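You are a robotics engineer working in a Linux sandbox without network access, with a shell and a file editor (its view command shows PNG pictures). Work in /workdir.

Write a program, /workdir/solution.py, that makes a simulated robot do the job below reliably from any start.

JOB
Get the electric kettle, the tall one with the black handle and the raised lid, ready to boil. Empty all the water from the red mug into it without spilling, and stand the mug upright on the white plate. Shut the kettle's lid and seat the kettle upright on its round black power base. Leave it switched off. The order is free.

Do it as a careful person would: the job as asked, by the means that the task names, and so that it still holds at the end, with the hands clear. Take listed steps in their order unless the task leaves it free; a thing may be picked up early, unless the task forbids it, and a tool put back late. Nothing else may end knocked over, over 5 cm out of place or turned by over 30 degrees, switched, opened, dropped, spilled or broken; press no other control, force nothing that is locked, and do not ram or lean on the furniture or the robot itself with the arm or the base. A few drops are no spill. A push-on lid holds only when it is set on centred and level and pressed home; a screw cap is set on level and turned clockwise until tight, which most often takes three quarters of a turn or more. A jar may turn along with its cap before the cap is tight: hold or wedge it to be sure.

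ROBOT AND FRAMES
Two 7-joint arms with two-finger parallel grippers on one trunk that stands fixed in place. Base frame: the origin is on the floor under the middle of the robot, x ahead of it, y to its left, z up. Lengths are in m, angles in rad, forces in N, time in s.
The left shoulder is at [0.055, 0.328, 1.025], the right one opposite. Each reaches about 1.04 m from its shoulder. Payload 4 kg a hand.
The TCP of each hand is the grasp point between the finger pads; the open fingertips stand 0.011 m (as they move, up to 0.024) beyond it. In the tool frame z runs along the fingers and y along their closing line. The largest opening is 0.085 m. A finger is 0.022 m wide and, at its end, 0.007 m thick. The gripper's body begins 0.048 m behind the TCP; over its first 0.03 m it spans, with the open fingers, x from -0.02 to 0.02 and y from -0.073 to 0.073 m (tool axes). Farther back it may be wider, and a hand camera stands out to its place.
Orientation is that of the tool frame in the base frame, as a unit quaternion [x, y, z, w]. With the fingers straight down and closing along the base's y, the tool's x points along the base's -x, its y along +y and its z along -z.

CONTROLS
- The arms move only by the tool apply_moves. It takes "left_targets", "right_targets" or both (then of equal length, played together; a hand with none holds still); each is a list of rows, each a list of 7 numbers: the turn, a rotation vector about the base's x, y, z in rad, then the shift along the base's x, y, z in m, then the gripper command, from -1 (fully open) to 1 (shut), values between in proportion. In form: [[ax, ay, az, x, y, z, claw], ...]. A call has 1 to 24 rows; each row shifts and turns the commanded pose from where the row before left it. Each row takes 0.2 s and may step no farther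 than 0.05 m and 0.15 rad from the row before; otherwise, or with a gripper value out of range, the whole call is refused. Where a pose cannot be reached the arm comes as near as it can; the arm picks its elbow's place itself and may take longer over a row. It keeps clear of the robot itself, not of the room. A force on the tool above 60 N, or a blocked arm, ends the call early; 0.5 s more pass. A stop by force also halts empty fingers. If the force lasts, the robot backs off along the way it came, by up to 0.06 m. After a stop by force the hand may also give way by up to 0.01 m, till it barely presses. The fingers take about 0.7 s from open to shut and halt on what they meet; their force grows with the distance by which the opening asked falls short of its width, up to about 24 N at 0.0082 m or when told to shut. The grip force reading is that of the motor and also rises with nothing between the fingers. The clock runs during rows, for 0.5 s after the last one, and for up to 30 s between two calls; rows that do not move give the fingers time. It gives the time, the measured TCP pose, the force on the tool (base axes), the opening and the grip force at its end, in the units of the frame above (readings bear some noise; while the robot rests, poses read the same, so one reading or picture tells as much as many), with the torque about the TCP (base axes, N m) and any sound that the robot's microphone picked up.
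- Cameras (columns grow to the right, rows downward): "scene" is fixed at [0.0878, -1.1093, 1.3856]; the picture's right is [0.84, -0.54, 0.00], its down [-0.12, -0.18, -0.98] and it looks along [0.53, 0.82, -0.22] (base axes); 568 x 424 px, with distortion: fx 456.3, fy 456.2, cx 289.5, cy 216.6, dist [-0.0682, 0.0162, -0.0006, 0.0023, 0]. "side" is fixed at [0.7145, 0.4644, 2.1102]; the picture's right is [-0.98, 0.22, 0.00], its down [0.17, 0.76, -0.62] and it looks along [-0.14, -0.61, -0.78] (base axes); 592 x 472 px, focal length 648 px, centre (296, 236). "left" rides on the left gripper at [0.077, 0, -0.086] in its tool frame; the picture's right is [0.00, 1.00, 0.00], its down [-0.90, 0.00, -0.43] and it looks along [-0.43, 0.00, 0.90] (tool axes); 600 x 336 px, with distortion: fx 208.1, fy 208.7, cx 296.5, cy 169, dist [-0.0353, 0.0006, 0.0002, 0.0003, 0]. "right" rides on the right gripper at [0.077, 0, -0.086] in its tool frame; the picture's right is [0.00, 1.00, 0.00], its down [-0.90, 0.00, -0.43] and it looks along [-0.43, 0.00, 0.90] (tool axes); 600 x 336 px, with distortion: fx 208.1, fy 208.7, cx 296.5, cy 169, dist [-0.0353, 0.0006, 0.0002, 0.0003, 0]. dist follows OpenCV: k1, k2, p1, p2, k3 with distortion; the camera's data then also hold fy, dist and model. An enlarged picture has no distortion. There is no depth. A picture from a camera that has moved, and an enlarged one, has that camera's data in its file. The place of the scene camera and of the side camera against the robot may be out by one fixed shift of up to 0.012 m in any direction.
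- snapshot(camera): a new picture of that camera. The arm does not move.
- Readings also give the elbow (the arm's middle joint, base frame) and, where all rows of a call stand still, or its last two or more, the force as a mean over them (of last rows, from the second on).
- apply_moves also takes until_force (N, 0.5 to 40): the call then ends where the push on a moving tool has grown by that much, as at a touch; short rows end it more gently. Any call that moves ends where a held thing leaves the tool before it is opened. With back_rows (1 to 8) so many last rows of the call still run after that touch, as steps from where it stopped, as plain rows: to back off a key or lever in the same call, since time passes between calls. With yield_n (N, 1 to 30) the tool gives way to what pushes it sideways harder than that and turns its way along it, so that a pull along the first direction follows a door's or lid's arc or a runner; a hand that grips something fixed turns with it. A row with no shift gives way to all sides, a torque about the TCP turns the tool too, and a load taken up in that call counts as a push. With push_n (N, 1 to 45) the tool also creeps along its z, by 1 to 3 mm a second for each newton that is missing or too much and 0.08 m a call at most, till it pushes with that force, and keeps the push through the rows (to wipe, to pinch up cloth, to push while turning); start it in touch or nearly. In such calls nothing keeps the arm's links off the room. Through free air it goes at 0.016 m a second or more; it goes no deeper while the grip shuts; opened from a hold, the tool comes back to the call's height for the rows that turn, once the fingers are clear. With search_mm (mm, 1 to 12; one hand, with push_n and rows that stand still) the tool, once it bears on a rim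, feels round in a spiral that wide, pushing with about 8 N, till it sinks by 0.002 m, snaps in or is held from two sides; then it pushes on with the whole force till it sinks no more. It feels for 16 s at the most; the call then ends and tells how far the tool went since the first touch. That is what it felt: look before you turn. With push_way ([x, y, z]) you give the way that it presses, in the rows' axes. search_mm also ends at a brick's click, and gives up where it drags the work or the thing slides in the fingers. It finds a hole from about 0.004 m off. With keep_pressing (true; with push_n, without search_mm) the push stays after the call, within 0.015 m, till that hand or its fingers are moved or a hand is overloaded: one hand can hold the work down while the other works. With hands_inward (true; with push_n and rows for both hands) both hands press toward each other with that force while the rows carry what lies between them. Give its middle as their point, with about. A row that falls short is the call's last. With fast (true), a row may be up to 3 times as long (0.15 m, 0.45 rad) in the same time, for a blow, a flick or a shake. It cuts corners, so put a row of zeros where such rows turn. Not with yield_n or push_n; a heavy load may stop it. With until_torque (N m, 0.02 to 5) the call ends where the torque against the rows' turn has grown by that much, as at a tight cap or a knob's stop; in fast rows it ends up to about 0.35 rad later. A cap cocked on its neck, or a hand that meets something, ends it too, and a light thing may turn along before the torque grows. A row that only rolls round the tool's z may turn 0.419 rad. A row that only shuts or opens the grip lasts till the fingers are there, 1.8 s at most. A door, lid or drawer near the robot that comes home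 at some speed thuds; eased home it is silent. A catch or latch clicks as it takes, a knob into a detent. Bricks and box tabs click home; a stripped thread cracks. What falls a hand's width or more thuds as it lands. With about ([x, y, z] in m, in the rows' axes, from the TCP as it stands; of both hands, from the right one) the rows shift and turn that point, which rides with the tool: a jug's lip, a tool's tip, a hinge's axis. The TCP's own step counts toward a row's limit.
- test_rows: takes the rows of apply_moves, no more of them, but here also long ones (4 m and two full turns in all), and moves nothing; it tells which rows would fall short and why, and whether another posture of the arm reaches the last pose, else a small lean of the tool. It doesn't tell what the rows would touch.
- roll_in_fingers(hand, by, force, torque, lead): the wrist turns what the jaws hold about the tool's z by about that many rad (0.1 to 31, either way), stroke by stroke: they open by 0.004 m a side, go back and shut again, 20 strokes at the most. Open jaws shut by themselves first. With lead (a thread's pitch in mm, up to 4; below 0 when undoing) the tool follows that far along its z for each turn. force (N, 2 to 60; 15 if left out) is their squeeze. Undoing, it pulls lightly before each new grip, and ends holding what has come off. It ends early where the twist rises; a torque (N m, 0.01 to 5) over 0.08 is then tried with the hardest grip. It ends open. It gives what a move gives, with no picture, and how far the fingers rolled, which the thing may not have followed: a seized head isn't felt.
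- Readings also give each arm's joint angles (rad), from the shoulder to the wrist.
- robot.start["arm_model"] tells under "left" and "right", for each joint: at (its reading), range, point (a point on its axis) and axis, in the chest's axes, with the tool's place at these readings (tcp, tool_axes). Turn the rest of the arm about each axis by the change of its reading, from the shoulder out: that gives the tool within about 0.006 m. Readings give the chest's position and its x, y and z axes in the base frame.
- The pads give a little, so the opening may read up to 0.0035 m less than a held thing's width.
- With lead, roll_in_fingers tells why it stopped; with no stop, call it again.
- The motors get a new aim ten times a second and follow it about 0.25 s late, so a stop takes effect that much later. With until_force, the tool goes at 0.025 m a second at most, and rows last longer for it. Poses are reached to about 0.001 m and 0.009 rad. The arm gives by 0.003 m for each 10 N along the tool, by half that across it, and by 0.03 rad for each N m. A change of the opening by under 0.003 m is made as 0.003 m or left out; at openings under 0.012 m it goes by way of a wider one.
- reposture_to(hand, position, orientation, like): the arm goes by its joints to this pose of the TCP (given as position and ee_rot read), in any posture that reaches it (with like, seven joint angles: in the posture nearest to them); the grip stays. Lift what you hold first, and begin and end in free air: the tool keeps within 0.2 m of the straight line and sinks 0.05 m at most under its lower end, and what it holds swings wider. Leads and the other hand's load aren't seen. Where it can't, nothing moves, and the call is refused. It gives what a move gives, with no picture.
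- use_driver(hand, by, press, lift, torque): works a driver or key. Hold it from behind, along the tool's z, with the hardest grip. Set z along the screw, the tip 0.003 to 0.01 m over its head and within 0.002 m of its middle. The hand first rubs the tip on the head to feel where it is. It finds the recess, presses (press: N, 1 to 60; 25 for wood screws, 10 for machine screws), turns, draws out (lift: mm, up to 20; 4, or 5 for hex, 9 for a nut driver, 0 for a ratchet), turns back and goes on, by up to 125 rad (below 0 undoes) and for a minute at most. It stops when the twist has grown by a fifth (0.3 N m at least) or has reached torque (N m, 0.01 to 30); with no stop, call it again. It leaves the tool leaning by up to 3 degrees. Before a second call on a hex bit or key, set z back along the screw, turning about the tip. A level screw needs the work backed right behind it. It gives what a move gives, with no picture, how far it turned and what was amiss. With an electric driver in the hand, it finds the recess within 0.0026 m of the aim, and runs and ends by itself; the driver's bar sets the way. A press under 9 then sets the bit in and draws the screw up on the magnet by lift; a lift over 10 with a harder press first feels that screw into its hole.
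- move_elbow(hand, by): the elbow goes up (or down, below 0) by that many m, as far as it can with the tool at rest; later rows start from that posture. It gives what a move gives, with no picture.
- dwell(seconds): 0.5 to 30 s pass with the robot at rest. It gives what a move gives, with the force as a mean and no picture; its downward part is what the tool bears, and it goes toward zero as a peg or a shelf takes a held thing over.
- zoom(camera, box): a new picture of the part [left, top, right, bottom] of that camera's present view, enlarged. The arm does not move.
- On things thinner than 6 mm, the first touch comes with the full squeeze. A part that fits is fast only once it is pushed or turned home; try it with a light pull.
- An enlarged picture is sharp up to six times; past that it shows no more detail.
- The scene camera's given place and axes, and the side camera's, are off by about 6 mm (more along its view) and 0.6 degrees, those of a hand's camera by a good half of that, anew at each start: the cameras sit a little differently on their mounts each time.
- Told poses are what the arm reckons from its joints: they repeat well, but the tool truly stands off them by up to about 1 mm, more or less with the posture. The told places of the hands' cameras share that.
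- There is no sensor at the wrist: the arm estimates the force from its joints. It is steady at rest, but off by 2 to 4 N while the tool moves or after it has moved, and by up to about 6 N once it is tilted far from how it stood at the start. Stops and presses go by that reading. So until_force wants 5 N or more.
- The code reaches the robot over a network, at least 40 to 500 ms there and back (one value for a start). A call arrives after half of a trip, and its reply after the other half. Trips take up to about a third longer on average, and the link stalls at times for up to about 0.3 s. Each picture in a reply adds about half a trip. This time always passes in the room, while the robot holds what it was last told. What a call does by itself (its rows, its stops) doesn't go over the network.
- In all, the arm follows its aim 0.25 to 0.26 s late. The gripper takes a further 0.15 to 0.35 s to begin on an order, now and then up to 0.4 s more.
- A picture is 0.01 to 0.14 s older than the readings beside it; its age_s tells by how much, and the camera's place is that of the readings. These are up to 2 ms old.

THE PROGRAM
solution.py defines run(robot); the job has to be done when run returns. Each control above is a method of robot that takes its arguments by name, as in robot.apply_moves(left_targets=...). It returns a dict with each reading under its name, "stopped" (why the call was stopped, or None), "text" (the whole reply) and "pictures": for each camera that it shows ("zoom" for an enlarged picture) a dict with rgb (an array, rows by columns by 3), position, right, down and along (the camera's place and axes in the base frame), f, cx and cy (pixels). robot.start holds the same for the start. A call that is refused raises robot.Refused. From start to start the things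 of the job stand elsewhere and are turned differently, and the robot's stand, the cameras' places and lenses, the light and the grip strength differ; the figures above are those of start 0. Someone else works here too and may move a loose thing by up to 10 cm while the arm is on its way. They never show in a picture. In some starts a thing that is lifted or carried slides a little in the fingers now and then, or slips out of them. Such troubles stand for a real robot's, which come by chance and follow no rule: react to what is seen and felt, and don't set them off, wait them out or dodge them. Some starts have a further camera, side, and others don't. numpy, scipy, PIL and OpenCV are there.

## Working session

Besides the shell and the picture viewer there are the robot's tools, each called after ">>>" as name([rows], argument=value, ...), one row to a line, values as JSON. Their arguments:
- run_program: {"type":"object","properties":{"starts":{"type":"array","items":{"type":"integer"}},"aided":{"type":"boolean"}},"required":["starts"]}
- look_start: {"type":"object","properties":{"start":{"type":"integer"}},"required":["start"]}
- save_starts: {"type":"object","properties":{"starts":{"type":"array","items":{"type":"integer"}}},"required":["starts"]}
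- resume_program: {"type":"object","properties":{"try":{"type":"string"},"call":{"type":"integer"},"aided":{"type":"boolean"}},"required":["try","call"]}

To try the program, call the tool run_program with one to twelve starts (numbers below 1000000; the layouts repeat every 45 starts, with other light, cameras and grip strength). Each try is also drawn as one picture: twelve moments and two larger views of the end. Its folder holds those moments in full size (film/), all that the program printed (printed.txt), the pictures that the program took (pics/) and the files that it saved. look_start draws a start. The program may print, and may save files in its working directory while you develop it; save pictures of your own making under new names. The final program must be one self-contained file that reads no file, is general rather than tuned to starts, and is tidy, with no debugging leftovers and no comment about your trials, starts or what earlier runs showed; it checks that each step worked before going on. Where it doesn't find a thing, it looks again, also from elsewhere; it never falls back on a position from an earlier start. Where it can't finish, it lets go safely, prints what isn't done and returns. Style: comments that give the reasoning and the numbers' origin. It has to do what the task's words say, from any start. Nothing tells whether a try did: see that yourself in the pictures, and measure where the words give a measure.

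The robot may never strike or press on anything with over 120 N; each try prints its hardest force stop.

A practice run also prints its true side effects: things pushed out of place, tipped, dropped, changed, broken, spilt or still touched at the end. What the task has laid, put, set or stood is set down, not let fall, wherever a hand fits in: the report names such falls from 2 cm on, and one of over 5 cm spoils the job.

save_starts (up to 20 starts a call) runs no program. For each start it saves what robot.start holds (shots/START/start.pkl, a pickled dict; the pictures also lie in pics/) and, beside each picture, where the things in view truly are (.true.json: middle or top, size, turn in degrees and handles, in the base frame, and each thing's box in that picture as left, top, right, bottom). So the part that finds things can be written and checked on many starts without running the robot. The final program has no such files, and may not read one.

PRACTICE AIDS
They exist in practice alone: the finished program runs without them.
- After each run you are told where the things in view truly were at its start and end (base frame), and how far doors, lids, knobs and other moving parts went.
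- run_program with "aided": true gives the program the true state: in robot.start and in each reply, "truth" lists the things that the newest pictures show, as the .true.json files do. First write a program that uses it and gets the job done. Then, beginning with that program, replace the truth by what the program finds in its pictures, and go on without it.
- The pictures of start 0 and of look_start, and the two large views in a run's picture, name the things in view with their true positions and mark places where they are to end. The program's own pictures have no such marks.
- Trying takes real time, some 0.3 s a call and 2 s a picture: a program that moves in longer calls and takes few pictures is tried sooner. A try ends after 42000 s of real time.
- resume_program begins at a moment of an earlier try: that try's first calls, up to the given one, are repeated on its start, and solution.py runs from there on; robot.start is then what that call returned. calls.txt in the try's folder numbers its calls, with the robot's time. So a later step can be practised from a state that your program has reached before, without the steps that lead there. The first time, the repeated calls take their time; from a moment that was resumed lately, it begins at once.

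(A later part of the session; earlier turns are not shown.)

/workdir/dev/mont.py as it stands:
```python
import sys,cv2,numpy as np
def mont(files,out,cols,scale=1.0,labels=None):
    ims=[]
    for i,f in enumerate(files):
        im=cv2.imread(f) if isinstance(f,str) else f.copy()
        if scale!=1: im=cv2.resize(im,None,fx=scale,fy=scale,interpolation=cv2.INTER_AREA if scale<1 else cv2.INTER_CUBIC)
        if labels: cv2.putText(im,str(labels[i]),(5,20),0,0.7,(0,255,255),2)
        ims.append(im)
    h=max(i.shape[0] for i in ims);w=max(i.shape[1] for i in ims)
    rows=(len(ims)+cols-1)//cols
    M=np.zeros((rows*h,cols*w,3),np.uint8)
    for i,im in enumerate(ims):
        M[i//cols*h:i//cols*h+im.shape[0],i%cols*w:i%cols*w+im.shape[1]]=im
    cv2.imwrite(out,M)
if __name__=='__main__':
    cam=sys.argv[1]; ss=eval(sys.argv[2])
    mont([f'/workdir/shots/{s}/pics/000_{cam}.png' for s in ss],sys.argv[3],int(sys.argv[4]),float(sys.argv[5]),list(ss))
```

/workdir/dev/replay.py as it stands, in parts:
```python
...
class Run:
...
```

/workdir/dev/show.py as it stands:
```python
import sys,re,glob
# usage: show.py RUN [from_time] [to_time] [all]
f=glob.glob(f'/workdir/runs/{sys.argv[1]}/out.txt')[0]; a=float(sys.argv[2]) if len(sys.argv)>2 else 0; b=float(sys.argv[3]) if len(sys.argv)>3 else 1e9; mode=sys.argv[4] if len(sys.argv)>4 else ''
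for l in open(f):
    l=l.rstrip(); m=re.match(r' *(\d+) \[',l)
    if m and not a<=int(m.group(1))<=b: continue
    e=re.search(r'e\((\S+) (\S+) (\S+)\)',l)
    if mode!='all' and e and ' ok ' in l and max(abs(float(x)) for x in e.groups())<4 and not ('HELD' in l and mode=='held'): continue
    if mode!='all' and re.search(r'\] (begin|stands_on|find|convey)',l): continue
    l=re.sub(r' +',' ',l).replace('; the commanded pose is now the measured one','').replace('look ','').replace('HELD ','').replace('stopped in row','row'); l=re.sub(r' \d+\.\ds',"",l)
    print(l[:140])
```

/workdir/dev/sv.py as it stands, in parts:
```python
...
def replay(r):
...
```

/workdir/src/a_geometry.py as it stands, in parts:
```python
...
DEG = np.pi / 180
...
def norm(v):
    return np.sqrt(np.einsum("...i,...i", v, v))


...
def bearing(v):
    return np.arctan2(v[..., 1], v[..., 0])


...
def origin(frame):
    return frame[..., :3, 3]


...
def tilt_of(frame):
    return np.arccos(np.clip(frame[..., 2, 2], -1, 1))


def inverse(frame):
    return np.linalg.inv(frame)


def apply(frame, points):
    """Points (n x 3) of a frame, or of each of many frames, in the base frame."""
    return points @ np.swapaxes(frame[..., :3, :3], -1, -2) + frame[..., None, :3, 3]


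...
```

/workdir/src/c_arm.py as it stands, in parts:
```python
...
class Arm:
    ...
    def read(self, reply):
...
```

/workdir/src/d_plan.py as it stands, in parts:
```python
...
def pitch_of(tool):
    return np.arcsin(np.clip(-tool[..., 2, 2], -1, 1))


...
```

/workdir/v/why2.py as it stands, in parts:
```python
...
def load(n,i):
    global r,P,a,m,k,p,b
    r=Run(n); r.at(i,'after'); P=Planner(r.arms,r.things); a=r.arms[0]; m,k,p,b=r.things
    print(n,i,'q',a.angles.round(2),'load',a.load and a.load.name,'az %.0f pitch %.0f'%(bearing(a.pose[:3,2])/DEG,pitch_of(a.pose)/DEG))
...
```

```bash
cd /workdir && cat > v/bt.py <<'E'
exec(open('/workdir/dev/replay.py').read())
for n in sys.argv[1:]:
    LOG,_=pickle.load(open(f'/workdir/runs/{n}/log.pkl','rb')); print(n); last=None
    for i,e in enumerate(LOG):
        if e['thing']=='power base' or (e['thing']=='kettle' and norm(origin(e['after']['things']['kettle'])[:2]-origin(e['after']['things']['power base'])[:2])<.05):
            B=e['after']['things']['power base']; K=e['after']['things']['kettle']; T=e['T']['kettle base']
            bm=apply(B,np.array([[0,0,.0115]]))[0]
            ks=origin(K)-np.array(T['centre'])
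            row='%s true %s t%d y%d | est err %s t%.1f dir%d'%(e['thing'][:3],np.array(T['centre']),T['tilt'],T['yaw'],((bm-T['centre'])*1000).round(),tilt_of(B)/DEG,bearing(B[:3,2])/DEG)+' | kettle-true base %s t%.1f dir%d %s'%((ks*1000).round(),tilt_of(K)/DEG,bearing(K[:3,2])/DEG,'H' if e['after']['arms']['right'][3]=='kettle' else '') if norm(ks)<.08 else '%s true %s t%d y%d | est err %s t%.1f dir%d'%(e['thing'][:3],np.array(T['centre']),T['tilt'],T['yaw'],((bm-T['centre'])*1000).round(),tilt_of(B)/DEG,bearing(B[:3,2])/DEG)
            if row[3:]!=last: print(i,row)
            last=row[3:]
E
python3 v/bt.py 025_start15 025_start18 | cut -c1-150
```

```text
025_start15
7 pow true [ 0.765 -0.332  0.942] t9 y55 | est err [1. 2. 1.] t9.6 dir170
64 pow true [ 0.766 -0.332  0.941] t9 y55 | est err [-0.  2.  2.] t9.6 dir170
67 ket true [ 0.766 -0.332  0.941] t9 y55 | est err [-0.  2.  2.] t9.6 dir170 | kettle-true base [-3.  3. 48.] t2.7 dir-17 H
69 ket true [ 0.766 -0.332  0.941] t9 y55 | est err [-0.  2.  2.] t9.6 dir170 | kettle-true base [-1.  4. 34.] t2.9 dir-24 H
70 ket true [ 0.765 -0.333  0.937] t5 y54 | est err [1. 3. 6.] t9.6 dir170 | kettle-true base [-11.  -1.   7.] t4.5 dir139 
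71 ket true [ 0.765 -0.333  0.937] t5 y54 | est err [1. 3. 6.] t9.6 dir170 | kettle-true base [-11.  -1.   7.] t3.6 dir147 
72 pow true [ 0.765 -0.333  0.937] t5 y54 | est err [-0. -1. -2.] t6.1 dir-163 | kettle-true base [-11.  -1.   7.] t3.6 dir147 
73 ket true [ 0.765 -0.333  0.937] t5 y54 | est err [-0. -1. -2.] t6.1 dir-163 | kettle-true base [-11.  -1.   7.] t3.6 dir148 
80 ket true [ 0.765 -0.333  0.937] t5 y54 | est err [-0. -1. -2.] t6.1 dir-163 | kettle-true base [-11.  -1.   7.] t3.6 dir147 
81 ket true [ 0.765 -0.333  0.937] t5 y54 | est err [-0. -1. -2.] t6.1 dir-163 | kettle-true base [-11.  -1.   7.] t3.5 dir147 
82 ket true [ 0.765 -0.333  0.937] t5 y54 | est err [-0. -1. -2.] t6.1 dir-163 | kettle-true base [-11.  -1.   7.] t3.6 dir147 
83 ket true [ 0.763 -0.333  0.938] t6 y55 | est err [ 2. -1. -3.] t6.1 dir-163 | kettle-true base [-28.   0.  25.] t0.9 dir7 H
84 ket true [ 0.763 -0.333  0.938] t6 y55 | est err [ 2. -1. -3.] t6.1 dir-163 | kettle-true base [-26.   0.  39.] t0.5 dir15 H
86 ket true [ 0.763 -0.333  0.938] t6 y55 | est err [ 2. -1. -3.] t6.1 dir-163 | kettle-true base [-14.  -1.  39.] t0.7 dir-6 H
88 ket true [ 0.763 -0.333  0.938] t6 y55 | est err [ 2. -1. -3.] t6.1 dir-163 | kettle-true base [ 1. 18. 29.] t7.0 dir-79 H
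90 ket true [ 0.763 -0.333  0.938] t6 y55 | est err [ 2. -1. -3.] t6.1 dir-163 | kettle-true base [ 0. 19. 39.] t7.1 dir-77 H
92 ket true [ 0.763 -0.333  0.938] t6 y55 | est err [ 2. -1. -3.] t6.1 dir-163 | kettle-true base [ 1.  9. 39.] t7.0 dir-85 H
94 ket true [ 0.763 -0.333  0.938] t6 y55 | est err [ 2. -1. -3.] t6.1 dir-163 | kettle-true base [ 0. -2. 41.] t6.8 dir-89 H
96 ket true [ 0.763 -0.333  0.938] t6 y55 | est err [ 2. -1. -3.] t6.1 dir-163 | kettle-true base [ 2. -1. 25.] t6.8 dir-88 H
97 ket true [ 0.759 -0.338  0.934] t2 y53 | est err [6. 4. 1.] t6.1 dir-163 | kettle-true base [ -1. -16.   8.] t2.7 dir118 
98 ket true [ 0.759 -0.338  0.934] t2 y53 | est err [6. 4. 1.] t6.1 dir-163 | kettle-true base [ -1. -17.   7.] t1.8 dir107 
99 pow true [ 0.759 -0.338  0.934] t2 y53 | est err [0. 0. 1.] t3.3 dir-162 | kettle-true base [ -1. -17.   7.] t1.8 dir107 
100 ket true [ 0.759 -0.338  0.934] t2 y53 | est err [0. 0. 1.] t3.3 dir-162 | kettle-true base [ -1. -16.   7.] t1.8 dir107 
107 ket true [ 0.759 -0.338  0.934] t2 y53 | est err [0. 0. 1.] t3.3 dir-162 | kettle-true base [ -1. -16.   7.] t1.7 dir109 
108 ket true [ 0.759 -0.338  0.934] t2 y53 | est err [0. 0. 1.] t3.3 dir-162 | kettle-true base [ -1. -16.   7.] t1.7 dir108 
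109 ket true [ 0.759 -0.338  0.934] t2 y53 | est err [0. 0. 1.] t3.3 dir-162 | kettle-true base [ -1. -16.   7.] t1.7 dir107 
110 ket true [ 0.758 -0.339  0.935] t3 y53 | est err [1. 1. 0.] t3.3 dir-162 | kettle-true base [-7. -6. 28.] t1.5 dir-70 H
111 ket true [ 0.758 -0.339  0.935] t3 y53 | est err [1. 1. 0.] t3.3 dir-162 | kettle-true base [-7. -5. 39.] t1.7 dir-66 H
114 pow true [ 0.758 -0.339  0.935] t3 y53 | est err [1. 1. 0.] t3.3 dir-162
115 ket true [ 0.758 -0.339  0.935] t3 y53 | est err [1. 1. 0.] t3.3 dir-162 | kettle-true base [-6.  3. 38.] t2.4 dir-44 H
117 ket true [ 0.758 -0.339  0.935] t3 y53 | est err [1. 1. 0.] t3.3 dir-162 | kettle-true base [ 5. -1. 25.] t3.6 dir-28 H
118 ket true [ 0.758 -0.341  0.932] t0 y53 | est err [1. 3. 3.] t3.3 dir-162 | kettle-true base [-4. -2.  5.] t0.4 dir62 
119 ket true [ 0.758 -0.341  0.932] t0 y53 | est err [1. 3. 3.] t3.3 dir-162 | kettle-true base [-4. -2.  4.] t0.4 dir54 
120 pow true [ 0.758 -0.341  0.932] t0 y53 | est err [ 0. -2. -4.] t0.6 dir-51 | kettle-true base [-4. -2.  4.] t0.4 dir54 
123 ket true [ 0.758 -0.341  0.932] t0 y53 | est err [ 0. -2. -4.] t0.6 dir-51 | kettle-true base [-4. -2.  4.] t0.5 dir63 
025_start18
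7 pow true [ 0.841 -0.248  0.937] t5 y116 | est err [ 3. -0. -1.] t4.5 dir-148
72 ket true [ 0.841 -0.248  0.937] t5 y116 | est err [ 3. -0. -1.] t4.5 dir-148 | kettle-true base [ 2. -2. 39.] t3.1 dir108 H
74 ket true [ 0.841 -0.248  0.937] t5 y116 | est err [ 3. -0. -1.] t4.5 dir-148 | kettle-true base [ 2. -0. 29.] t3.2 dir108 H
75 ket true [ 0.839 -0.253  0.934] t2 y119 | est err [5. 5. 2.] t4.5 dir-148 | kettle-true base [-11. -16.  10.] t4.4 dir99 
76 ket true [ 0.84  -0.253  0.932] t0 y119 | est err [4. 5. 4.] t4.5 dir-148 | kettle-true base [-11. -15.   9.] t3.7 dir46 
77 pow true [ 0.84  -0.253  0.932] t0 y119 | est err [ 2. -0. -0.] t0.9 dir70 | kettle-true base [-11. -15.   9.] t3.7 dir46 
86 ket true [ 0.84  -0.253  0.932] t0 y119 | est err [ 2. -0. -0.] t0.9 dir70 | kettle-true base [-11. -16.   9.] t3.8 dir48 
87 ket true [ 0.84  -0.253  0.932] t0 y119 | est err [ 2. -0. -0.] t0.9 dir70 | kettle-true base [-11. -16.   9.] t3.7 dir47 
88 ket true [ 0.84  -0.254  0.932] t1 y118 | est err [ 2.  1. -0.] t0.9 dir70 | kettle-true base [  0. -19.  41.] t5.8 dir91 H
89 ket true [ 0.84  -0.254  0.932] t1 y118 | est err [ 2.  1. -0.] t0.9 dir70 | kettle-true base [  0. -20.  45.] t5.8 dir91 H
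92 pow true [ 0.84  -0.254  0.932] t1 y118 | est err [ 2.  1. -0.] t0.9 dir70 | kettle-true base [-59.  -3.  40.] t5.9 dir94 H
93 ket true [ 0.84  -0.254  0.932] t1 y118 | est err [ 2.  1. -0.] t0.9 dir70 | kettle-true base [ 4.  3. 39.] t5.5 dir95 H
95 ket true [ 0.84  -0.254  0.932] t1 y118 | est err [ 2.  1. -0.] t0.9 dir70 | kettle-true base [ 3.  1. 27.] t5.5 dir94 H
96 ket true [ 0.84  -0.253  0.932] t0 y118 | est err [ 2. -0. -0.] t0.9 dir70 | kettle-true base [  4. -13.   8.] t3.6 dir114 
97 ket true [ 0.84  -0.253  0.931] t0 y118 | est err [ 2. -0.  1.] t0.9 dir70 | kettle-true base [  4. -12.   8.] t2.6 dir85 
99 ket true [ 0.84  -0.253  0.931] t0 y118 | est err [ 2. -0.  1.] t0.9 dir70 | kettle-true base [  3. -12.   8.] t2.6 dir85 
106 ket true [ 0.84  -0.253  0.931] t0 y118 | est err [ 2. -0.  1.] t0.9 dir70 | kettle-true base [  4. -12.   8.] t2.7 dir85 
107 ket true [ 0.84  -0.253  0.931] t0 y118 | est err [ 2. -0.  1.] t0.9 dir70 | kettle-true base [  3. -12.   8.] t2.8 dir87 
108 ket true [ 0.84  -0.253  0.931] t0 y118 | est err [ 2. -0.  1.] t0.9 dir70 | kettle-true base [  4. -13.   8.] t2.8 dir87 
109 ket true [ 0.84  -0.254  0.932] t1 y118 | est err [ 2.  1. -0.] t0.9 dir70 | kettle-true base [  8. -18.  38.] t5.6 dir104 H
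110 ket true [ 0.84  -0.254  0.932] t1 y118 | est err [ 2.  1. -0.] t0.9 dir70 | kettle-true base [  8. -19.  44.] t5.7 dir104 H
112 ket true [ 0.84  -0.254  0.932] t1 y118 | est err [ 2.  1. -0.] t0.9 dir70 | kettle-true base [ 4. -8. 41.] t5.7 dir109 H
114 ket true [ 0.84  -0.254  0.932] t1 y118 | est err [ 2.  1. -0.] t0.9 dir70 | kettle-true base [ 5.  2. 41.] t6.0 dir120 H
116 ket true [ 0.84  -0.254  0.932] t1 y118 | est err [ 2.  1. -0.] t0.9 dir70 | kettle-true base [ 1.  1. 25.] t5.7 dir120 H
117 ket true [ 0.84  -0.253  0.932] t0 y118 | est err [ 2. -0. -0.] t0.9 dir70 | kettle-true base [ 12. -12.   9.] t4.7 dir119 
118 ket true [ 0.84  -0.253  0.932] t0 y118 | est err [ 2. -0. -0.] t0.9 dir70 | kettle-true base [ 12. -12.   8.] t3.4 dir132 
120 ket true [ 0.84  -0.253  0.932] t0 y118 | est err [ 2. -0. -0.] t0.9 dir70 | kettle-true base [ 12. -12.   8.] t3.3 dir132 
123 ket true [ 0.84  -0.253  0.932] t0 y118 | est err [ 2. -0. -0.] t0.9 dir70 | kettle-true base [ 12. -12.   8.] t3.3 dir133 
127 ket true [ 0.84  -0.253  0.932] t0 y118 | est err [ 2. -0. -0.] t0.9 dir70 | kettle-true base [ 11. -12.   8.] t3.3 dir132 
128 ket true [ 0.84  -0.253  0.932] t0 y118 | est err [ 2. -0. -0.] t0.9 dir70 | kettle-true base [ 11. -11.   8.] t3.3 dir132 
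129 ket true [ 0.84  -0.253  0.932] t0 y118 | est err [ 2. -0. -0.] t0.9 dir70 | kettle-true base [ 12. -12.   8.] t3.3 dir132 
130 ket true [ 0.841 -0.254  0.932] t1 y118 | est err [ 1.  1. -0.] t0.9 dir70 | kettle-true base [ 12. -18.  44.] t6.0 dir125 H
131 ket true [ 0.841 -0.254  0.932] t1 y118 | est err [ 1.  1. -0.] t0.9 dir70 | kettle-true base [ 12. -18.  44.] t5.9 dir125 H
133 ket true [ 0.841 -0.254  0.932] t1 y118 | est err [ 1.  1. -0.] t0.9 dir70 | kettle-true base [ 5. -9. 44.] t6.1 dir122 H
135 ket true [ 0.841 -0.254  0.932] t1 y118 | est err [ 1.  1. -0.] t0.9 dir70 | kettle-true base [ 1.  2. 40.] t5.6 dir126 H
137 ket true [ 0.841 -0.254  0.932] t1 y118 | est err [ 1.  1. -0.] t0.9 dir70 | kettle-true base [ 1.  0. 25.] t5.6 dir125 H
138 ket true [ 0.841 -0.254  0.932] t0 y118 | est err [ 1.  1. -0.] t0.9 dir70 | kettle-true base [ 11. -12.   9.] t5.0 dir136 
139 ket true [ 0.841 -0.253  0.932] t0 y119 | est err [ 1. -0. -0.] t0.9 dir70 | kettle-true base [15.  5.  8.] t3.0 dir-176 
144 ket true [ 0.841 -0.253  0.932] t0 y119 | est err [ 1. -0. -0.] t0.9 dir70 | kettle-true base [15.  5.  8.] t3.0 dir-177 
148 ket true [ 0.841 -0.253  0.932] t0 y119 | est err [ 1. -0. -0.] t0.9 dir70 | kettle-true base [15.  5.  8.] t3.0 dir-176 
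149 ket true [ 0.841 -0.253  0.932] t0 y119 | est err [ 1. -0. -0.] t0.9 dir70 | kettle-true base [14.  5.  8.] t3.0 dir-175 
150 ket true [ 0.841 -0.253  0.932] t0 y119 | est err [ 1. -0. -0.] t0.9 dir70 | kettle-true base [15.  5.  8.] t3.1 dir-176 
151 ket true [ 0.841 -0.254  0.932] t1 y118 | est err [ 1.  1. -0.] t0.9 dir70 | kettle-true base [16. -6. 40.] t5.3 dir148 H
152 ket true [ 0.841 -0.254  0.932] t1 y118 | est err [ 1.  1. -0.] t0.9 dir70 | kettle-true base [16. -6. 44.] t5.3 dir147 H
153 pow true [ 0.841 -0.254  0.932] t1 y118 | est err [ 3. -2. -2.] t0.9 dir74 | kettle-true base [16. -6. 44.] t5.3 dir147 H
154 ket true [ 0.841 -0.254  0.932] t1 y118 | est err [ 3. -2. -2.] t0.9 dir74 | kettle-true base [ 8. -3. 40.] t5.5 dir147 H
156 ket true [ 0.841 -0.254  0.932] t1 y118 | est err [ 3. -2. -2.] t0.9 dir74 | kettle-true base [ 1.  1. 40.] t5.1 dir145 H
158 ket true [ 0.841 -0.254  0.932] t1 y118 | est err [ 3. -2. -2.] t0.9 dir74 | kettle-true base [ 3. -2. 23.] t5.2 dir144 H
159 ket true [ 0.841 -0.254  0.932] t0 y118 | est err [ 3. -2. -2.] t0.9 dir74 | kettle-true base [7. 2. 5.] t0.5 dir138 
160 ket true [ 0.841 -0.254  0.932] t0 y118 | est err [ 3. -2. -2.] t0.9 dir74 | kettle-true base [7. 2. 4.] t0.0 dir134 
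164 ket true [ 0.841 -0.254  0.932] t0 y118 | est err [ 3. -2. -2.] t0.9 dir74 | kettle-true base [7. 2. 4.] t0.1 dir-57 
```

```bash
cd /workdir && ls runs/025_start15; cat > v/bm.py <<'E'
exec(open('/workdir/dev/replay.py').read())
for d in sorted(glob.glob('/workdir/runs/02[2-5]_start*')):
    if not os.path.exists(d+'/log.pkl'): continue
    try: LOG,_=pickle.load(open(d+'/log.pkl','rb'))
    except Exception: continue
    for nm in ('kettle base','side plate'):
        T=[e['T'][nm] for e in LOG if nm in e.get('T',{})]
        if not T: continue
        dd=(np.array(T[-1]['centre'])-T[0]['centre'])*1000
        if norm(dd)>4: print(os.path.basename(d),nm,dd.round(),'%.0f'%norm(dd),'tilt',T[0]['tilt'],T[-1]['tilt'],'yaw',T[0]['yaw'],T[-1]['yaw'])
E
python3 v/bm.py; grep -l "out of place" -r runs/*/*.txt | head
```

```text
calls.txt
film
film.png
log.pkl
out.txt
pics
printed.txt
solution.py
022_start30 kettle base [ 0. 66.  1.] 66 tilt 1 1 yaw 148.0 156.0
022_start36 kettle base [-24. 150. -12.] 152 tilt 10 0 yaw 118.0 82.0
022_start7 kettle base [ 1.  2. -5.] 5 tilt 171 174 yaw 87.0 87.0
024_start1 kettle base [15. -8. -3.] 17 tilt 6 4 yaw -131.0 -133.0
024_start13 kettle base [ 1.  1. -6.] 6 tilt 5 0 yaw 100.0 99.0
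024_start21 kettle base [ 12. -18.   0.] 22 tilt 0 0 yaw -85.0 -85.0
025_start15 kettle base [ -7.  -9. -10.] 15 tilt 9 0 yaw 55.0 53.0
025_start18 kettle base [ 0. -6. -5.] 8 tilt 5 0 yaw 116.0 118.0
025_start36 kettle base [ 4.  1. -6.] 7 tilt 10 4 yaw 118.0 118.0
025_start36 side plate [ 4.  0. 12.] 13 tilt 0 14 yaw 82.0 83.0
025_start39 kettle base [ 1. -1. -5.] 5 tilt 10 5 yaw 66.0 66.0
025_start7 kettle base [ 2. -1. -4.] 5 tilt 171 174 yaw 87.0 87.0
```

```bash
cd /workdir && cat dev/pm.py; python3 dev/pm.py 025_start37 "[409,410,411,412,413,414,415,416,417]" 3 0.8; cat > v/e2.py <<'E'
exec(open('/workdir/dev/replay.py').read())
r=Run('025_start37')
for i in (83,84,85,104,105,111,112):
    e=r.LOG[i]; P,q,gap,ld,hold=e['after']['arms']['right']; M=e['after']['things']['mug']; G=inverse(M)@P
    print(i,'tcp in mug',origin(G),'az %.0f pitch %.0f roll %.0f'%(bearing(G[:3,2])/DEG,pitch_of(G)/DEG,np.arcsin(G[2,1])/DEG),gap, 'world',origin(P),'az %.0f'%(bearing(P[:3,2])/DEG))
e=r.LOG[113]; P,q,*_=e['before']['arms']['right']; print(origin(P),bearing(P[:3,2])/DEG,pitch_of(P)/DEG,q)
E
python3 v/e2.py; sed -n '540,549p' runs/025_start37/calls.txt
```

```text
import sys,glob; sys.path.insert(0,'/workdir/dev')
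from mont import mont
# usage: pm.py RUN "[indices by order, start pictures left out]" cols scale
run=sys.argv[1]; cols=int(sys.argv[3]); sc=float(sys.argv[4]) if len(sys.argv)>4 else 1
d=f'/workdir/runs/{run}'
al=[f for f in sorted(glob.glob(f'{d}/pics/*.png')) if '/000_' not in f]
ids=range(len(al)) if sys.argv[2]=='all' else eval(sys.argv[2])
fs=[al[i] for i in ids if -len(al)<=i<len(al)]
mont(fs,'/workdir/v/a.png',cols,sc,[f'{i}' for i in ids][:len(fs)]); print(len(al))
461
83 tcp in mug [0.078 0.046 0.078] az -100 pitch 25 roll -0 0.0244 world [ 0.645 -0.115  0.998] az -33
84 tcp in mug [0.07  0.007 0.06 ] az -93 pitch 19 roll 2 0.012 world [ 0.677 -0.137  0.995] az -33
85 tcp in mug [0.07  0.007 0.059] az -92 pitch 18 roll 2 0.012 world [ 0.674 -0.131  0.994] az -34
104 tcp in mug [0.069 0.008 0.059] az -86 pitch 13 roll 1 0.012 world [ 0.582 -0.45   1.283] az 71
105 tcp in mug [0.069 0.007 0.058] az -88 pitch 13 roll 2 0.012 world [ 0.485 -0.356  1.241] az 32
111 tcp in mug [0.068 0.006 0.057] az -88 pitch 13 roll 2 0.012 world [ 0.594 -0.59   0.998] az 12
112 tcp in mug [0.071 0.005 0.056] az -90 pitch 13 roll 3 0.0239 world [ 0.594 -0.59   0.983] az 12
[ 0.51  -0.592  1.331] 2.151504422652098 24.750367839996443 [ 1.374 -0.991  0.763  1.525  1.08   1.134 -0.206]
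540 508.1 s zoom
541 511.0 s apply_moves
542 512.2 s apply_moves
543 512.4 s zoom
544 512.6 s zoom
545 512.9 s zoom
546 515.9 s apply_moves
547 516.1 s test_rows
548 519.2 s apply_moves
549 523.0 s apply_moves
```

View /workdir/v/a.png

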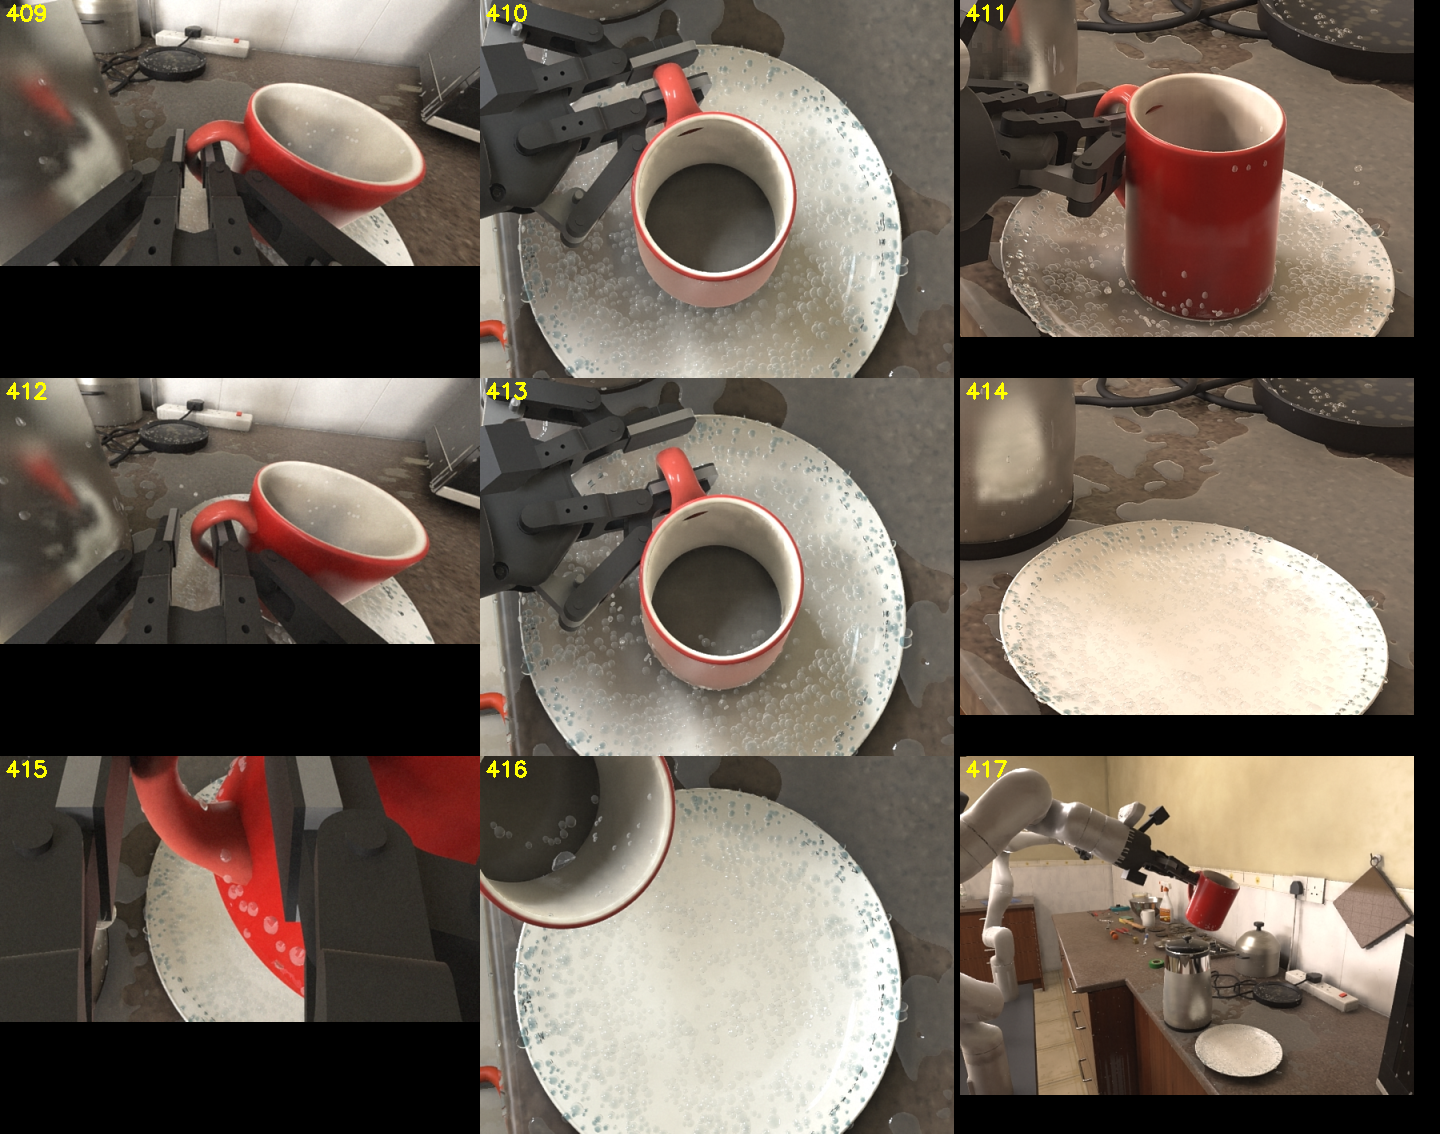

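```bash
cd /workdir && python3 dev/show.py 025_start7 95 150 all | cut -c1-150; echo; python3 dev/show.py 025_start39 150 215 all | cut -c1-150; echo; python3 dev/show.py 025_start8 190 300 held | cut -c1-150; python3 dev/show.py 025_start7 420 500 held | cut -c1-150
```

```text
 101 [95/75] release right F [ 1. -2. -0.] gap 0.0773
 103 [100/79] mug ok a0.68/361 e(1 -0 0) y-49/-50 t0/0 #18
 114 [107/82] mug ok a0.66/356 e(-5 -6 0) y-59/-33 t0/0 #19
 114 [107/82] begin
 114 [107/82] plan right cost 2.1 az 41 pitch 35
 127 [115/86] mug ok a0.63/396 e(-5 -6 0) y-60/-33 t0/0 #20
 127 [119/90] kettle ok a0.77/1430 e(-1 -0 -0) y73/73 t0/0 #21
 134 [124/94] mug ok a0.73/506 e(1 -0 0) y-33/-33 t0/0 #22
 134 [124/94] RETRY the mug has moved [ 1. -3. 1.] 0.0245
 142 [127/94] empty_mug
 142 [131/98] mug ok a0.72/426 e(1 -0 0) y-33/-33 t0/0 #23
 142 [135/102] kettle ok a0.77/1426 e(-1 -0 -0) y73/73 t0/0 #24
 142 [139/106] mug ok a0.72/426 e(1 -0 0) y-33/-33 t0/0 #25
 142 [143/110] kettle ok a0.77/1426 e(-1 -0 -0) y73/73 t0/0 #26
 142 [146/113] plate ok a0.97/336 e(1 0 0) t0/0 #27
 142 [150/117] power base ok a0.47/714 e(1 1 -1) t8/171 #28
 142 [150/117] swivel mug
 142 [150/117] begin
 142 [150/117] plan left cost 0.6 az -33 pitch 40
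Done: mug emptied and on the plate, lid shut, kettle on its base.

 151 [163/121] mug ok a0.80/413 e(0 -1 1) y-50/-50 t0/0 #29
 156 [165/121] lift right F [-1. -0. 2.] gap 0.014
 157 [170/125] mug ok a0.80/407 e(-1 -1 0) y-44/-44 t13/13 gap0.0124 F[-2. -1. -5.] #30
 160 [175/129] mug ok a0.81/410 e(-1 -1 -1) y-42/-42 t1/1 gap0.0124 F[-2. -1. -5.] #31
 160 [175/129] convey right kettle F [-2. -1. -5.] gap 0.0124
 165 [181/133] mug ok a0.77/409 e(-0 -0 -1) y-41/-41 t1/1 gap0.0124 F[-4. -1. -5.] #32
 165 [185/137] kettle ok a0.82/1636 e(-0 -1 0) y-3/-4 t0/0 #33
 171 [189/140] mug ok a0.82/292 e(-0 -1 -1) y-88/-89 t1/1 gap0.0124 F[-3. -0. -4.] #34
 171 [193/144] kettle ok a0.82/1333 e(-0 -1 -0) y-3/-4 t0/0 #35
 177 [198/148] mug ok a0.74/359 e(0 -1 -1) y-88/-88 t28/28 gap0.0124 F[-2. -2. -3.] #36
 177 [202/152] kettle ok a0.83/1330 e(-0 -1 -0) y-4/-4 t0/0 #37
 177 [202/152] end pose: tilt 112 yaw -84 [-0.029 -0.08 0.307] q [-1.4 -0.2 -2. 1.6 -2.3 -0.8 2.3]
 183 [203/152] > appl right hand out of reach, approached as far as the arm can: row 15 (row 15: joint 3, 7 at its end (1 is at the shoulder
 183 [203/152] RETRY the arm fell short [-2. -1. -0.] 0.012
 187 [204/152] empty_mug
 187 [204/152] convey right kettle F [-2. -2. -0.] gap 0.012
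 189 [210/156] mug ok a0.77/338 e(-0 -0 -1) y-88/-88 t0/1 gap0.0120 F[-2. -2. -0.] #38
 189 [214/160] kettle ok a0.82/1284 e(-0 -1 -0) y-4/-4 t0/0 #39
 194 [219/164] mug ok a0.70/346 e(0 -1 -2) y-130/-130 t0/0 gap0.0120 F[-2. -2. -1.] #40
 194 [223/168] kettle ok a0.81/1295 e(-0 -1 -0) y-4/-4 t0/0 #41
 200 [228/172] mug ok a0.67/373 e(-1 -2 -1) y-133/-133 t28/28 gap0.0120 F[-1. -3. -3.] #42
 200 [231/175] kettle ok a0.83/1248 e(-0 -1 -0) y-4/-4 t0/0 #43
 200 [231/175] end pose: tilt 112 yaw -136 [-0.029 -0.08 0.307] q [-1.8 -0.6 -2.6 1.3 -2. -1.6 1.7]
 205 [236/179] mug ok a0.62/290 e(-0 -1 0) y110/114 t112/112 gap0.0120 F[-2. -4. -3.] #44
 213 [238/179] place_mug
 213 [238/179] convey right plate F [-0. -2. 0.] gap 0.012
 215 [244/183] mug ok a0.70/351 e(0 -1 -1) y-135/-135 t0/0 gap0.0120 F[-2. -3. 0.] #45
 215 [248/187] plate ok a0.86/313 e(-1 -1 0) t0/0 #46
Done: mug emptied and on the plate, lid shut, kettle on its base.

 193 [144/106] mug ok a0.76/276 e(1 -1 -1) y-78/-78 t28/28 gap0.0120 F[ 1. -1. -5.] #30
 193 [147/109] end pose: tilt 112 yaw -71 [-0.043 -0.074 0.342] q [-2. -0.7 -0.5 1.9 1.8 -1.7 -1.5]
 202 [152/113] mug ok a0.58/312 e(0 -3 1) y-5/-5 t111/111 gap0.0120 F[-2. -1. -3.] #32
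 214 [154/113] place_mug
 214 [154/113] put_back right F [ 2. 0. -1.] gap 0.012
 224 [157/113] release right F [ 1. -1. -2.] gap 0.012
 236 [165/116] RETRY no way found to carry it on [ 1. -1. 0.] 0.0239
 236 [165/116] place_mug
 236 [171/122] on seat [ 0.022 0.258 -0.007] tilt 0.0 False
 236 [185/136] plan right cost 4.5 az 60 pitch 35
 273 [203/147] lift right F [ 1. -1. 4.] gap 0.0144
 275 [206/149] mug ok a0.75/153 e(1 -0 -1) y-37/-37 t8/9 gap0.0127 F[ 0. -1. -2.] #44
 278 [209/151] mug ok a0.76/153 e(1 -0 -1) y-36/-36 t1/1 gap0.0127 F[ 1. -1. -2.] #45
 281 [214/154] mug ok a0.73/199 e(1 -0 -1) y-36/-36 t0/1 gap0.0127 F[ 2. -0. -4.] #46
 290 [222/161] mug ok a0.72/329 e(1 -1 -0) y-106/-106 t2/2 gap0.0127 F[-1. 1. -2.] #48
 300 [231/169] mug ok a0.65/398 e(0 -0 -1) y-178/-178 t5/5 gap0.0125 F[-3. 0. -1.] #50
 300 [235/173] end pose: tilt 0 yaw -180 [-0. 0. 0.006] q [-0.7 0.4 -0.3 2.3 -1.3 -1.1 0.5]
 300 [235/173] set_down right F [-3. 0. -1.] gap 0.0125
Done: mug emptied and on the plate, lid shut, kettle on its base.
 424 [388/287] lift right F [ 4. -0. 1.] gap 0.0379
 428 [393/291] kettle ok a0.68/1230 e(0 -0 -1) y74/74 t6/6 gap0.0449 F[ 2. 0. -19.] tq0.82 z0.007 #77
 432 [398/295] kettle ok a0.68/1260 e(-1 0 -0) y78/77 t7/7 gap0.0444 F[ 2. -1. -18.] tq0.86 z0.029 #78
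 436 [404/299] kettle ok a0.67/1235 e(-1 0 -0) y77/77 t7/7 gap0.0444 F[ 2. -0. -18.] tq0.90 z0.053 #79
 443 [412/306] kettle ok a0.67/1178 e(0 0 -1) y78/78 t7/7 gap0.0439 F[ 2. -1. -18.] tq0.77 z0.055 #81
 450 [420/313] kettle ok a0.67/1054 e(0 0 0) y81/81 t7/7 gap0.0437 F[ 2. -1. -19.] tq0.87 z0.055 #83
 450 [423/316] end pose: tilt 7 yaw 80 [-0. -0.003 0.02 ] q [ 0.5 0.5 0.2 1.8 2.2 0.7 -2.1]
 450 [423/316] set_down right F [ 2. -1. -19.] gap 0.0437
 455 [428/320] kettle ok a0.65/1067 e(0 1 -0) y81/81 t7/7 gap0.0437 F[ 1. -1. -16.] tq0.90 z0.039 #85
 465 [431/320] release right F [ 5. 1. -3.] gap 0.0425
 478 [447/331] on seat [-0.004 -0.005 0.007] tilt 1.5 True
 486 [449/331] place_mug
 486 [457/339] on seat [-0. 0.001 -0.001] tilt 0.4 True
 486 [457/339] seat_kettle
 486 [464/346] on seat [-0.004 -0.005 0.007] tilt 1.5 True
Done: mug emptied and on the plate, lid shut, kettle on its base.
 486 [464/346] end
```

```bash
cd /workdir && wc -l src/*.py
```

```text
  167 src/a_geometry.py
  261 src/b_things.py
  226 src/c_arm.py
  332 src/d_plan.py
   84 src/e_camera.py
  137 src/f_fit.py
  240 src/g_eyes.py
  293 src/h_handling.py
  147 src/i_job.py
 1887 total
```

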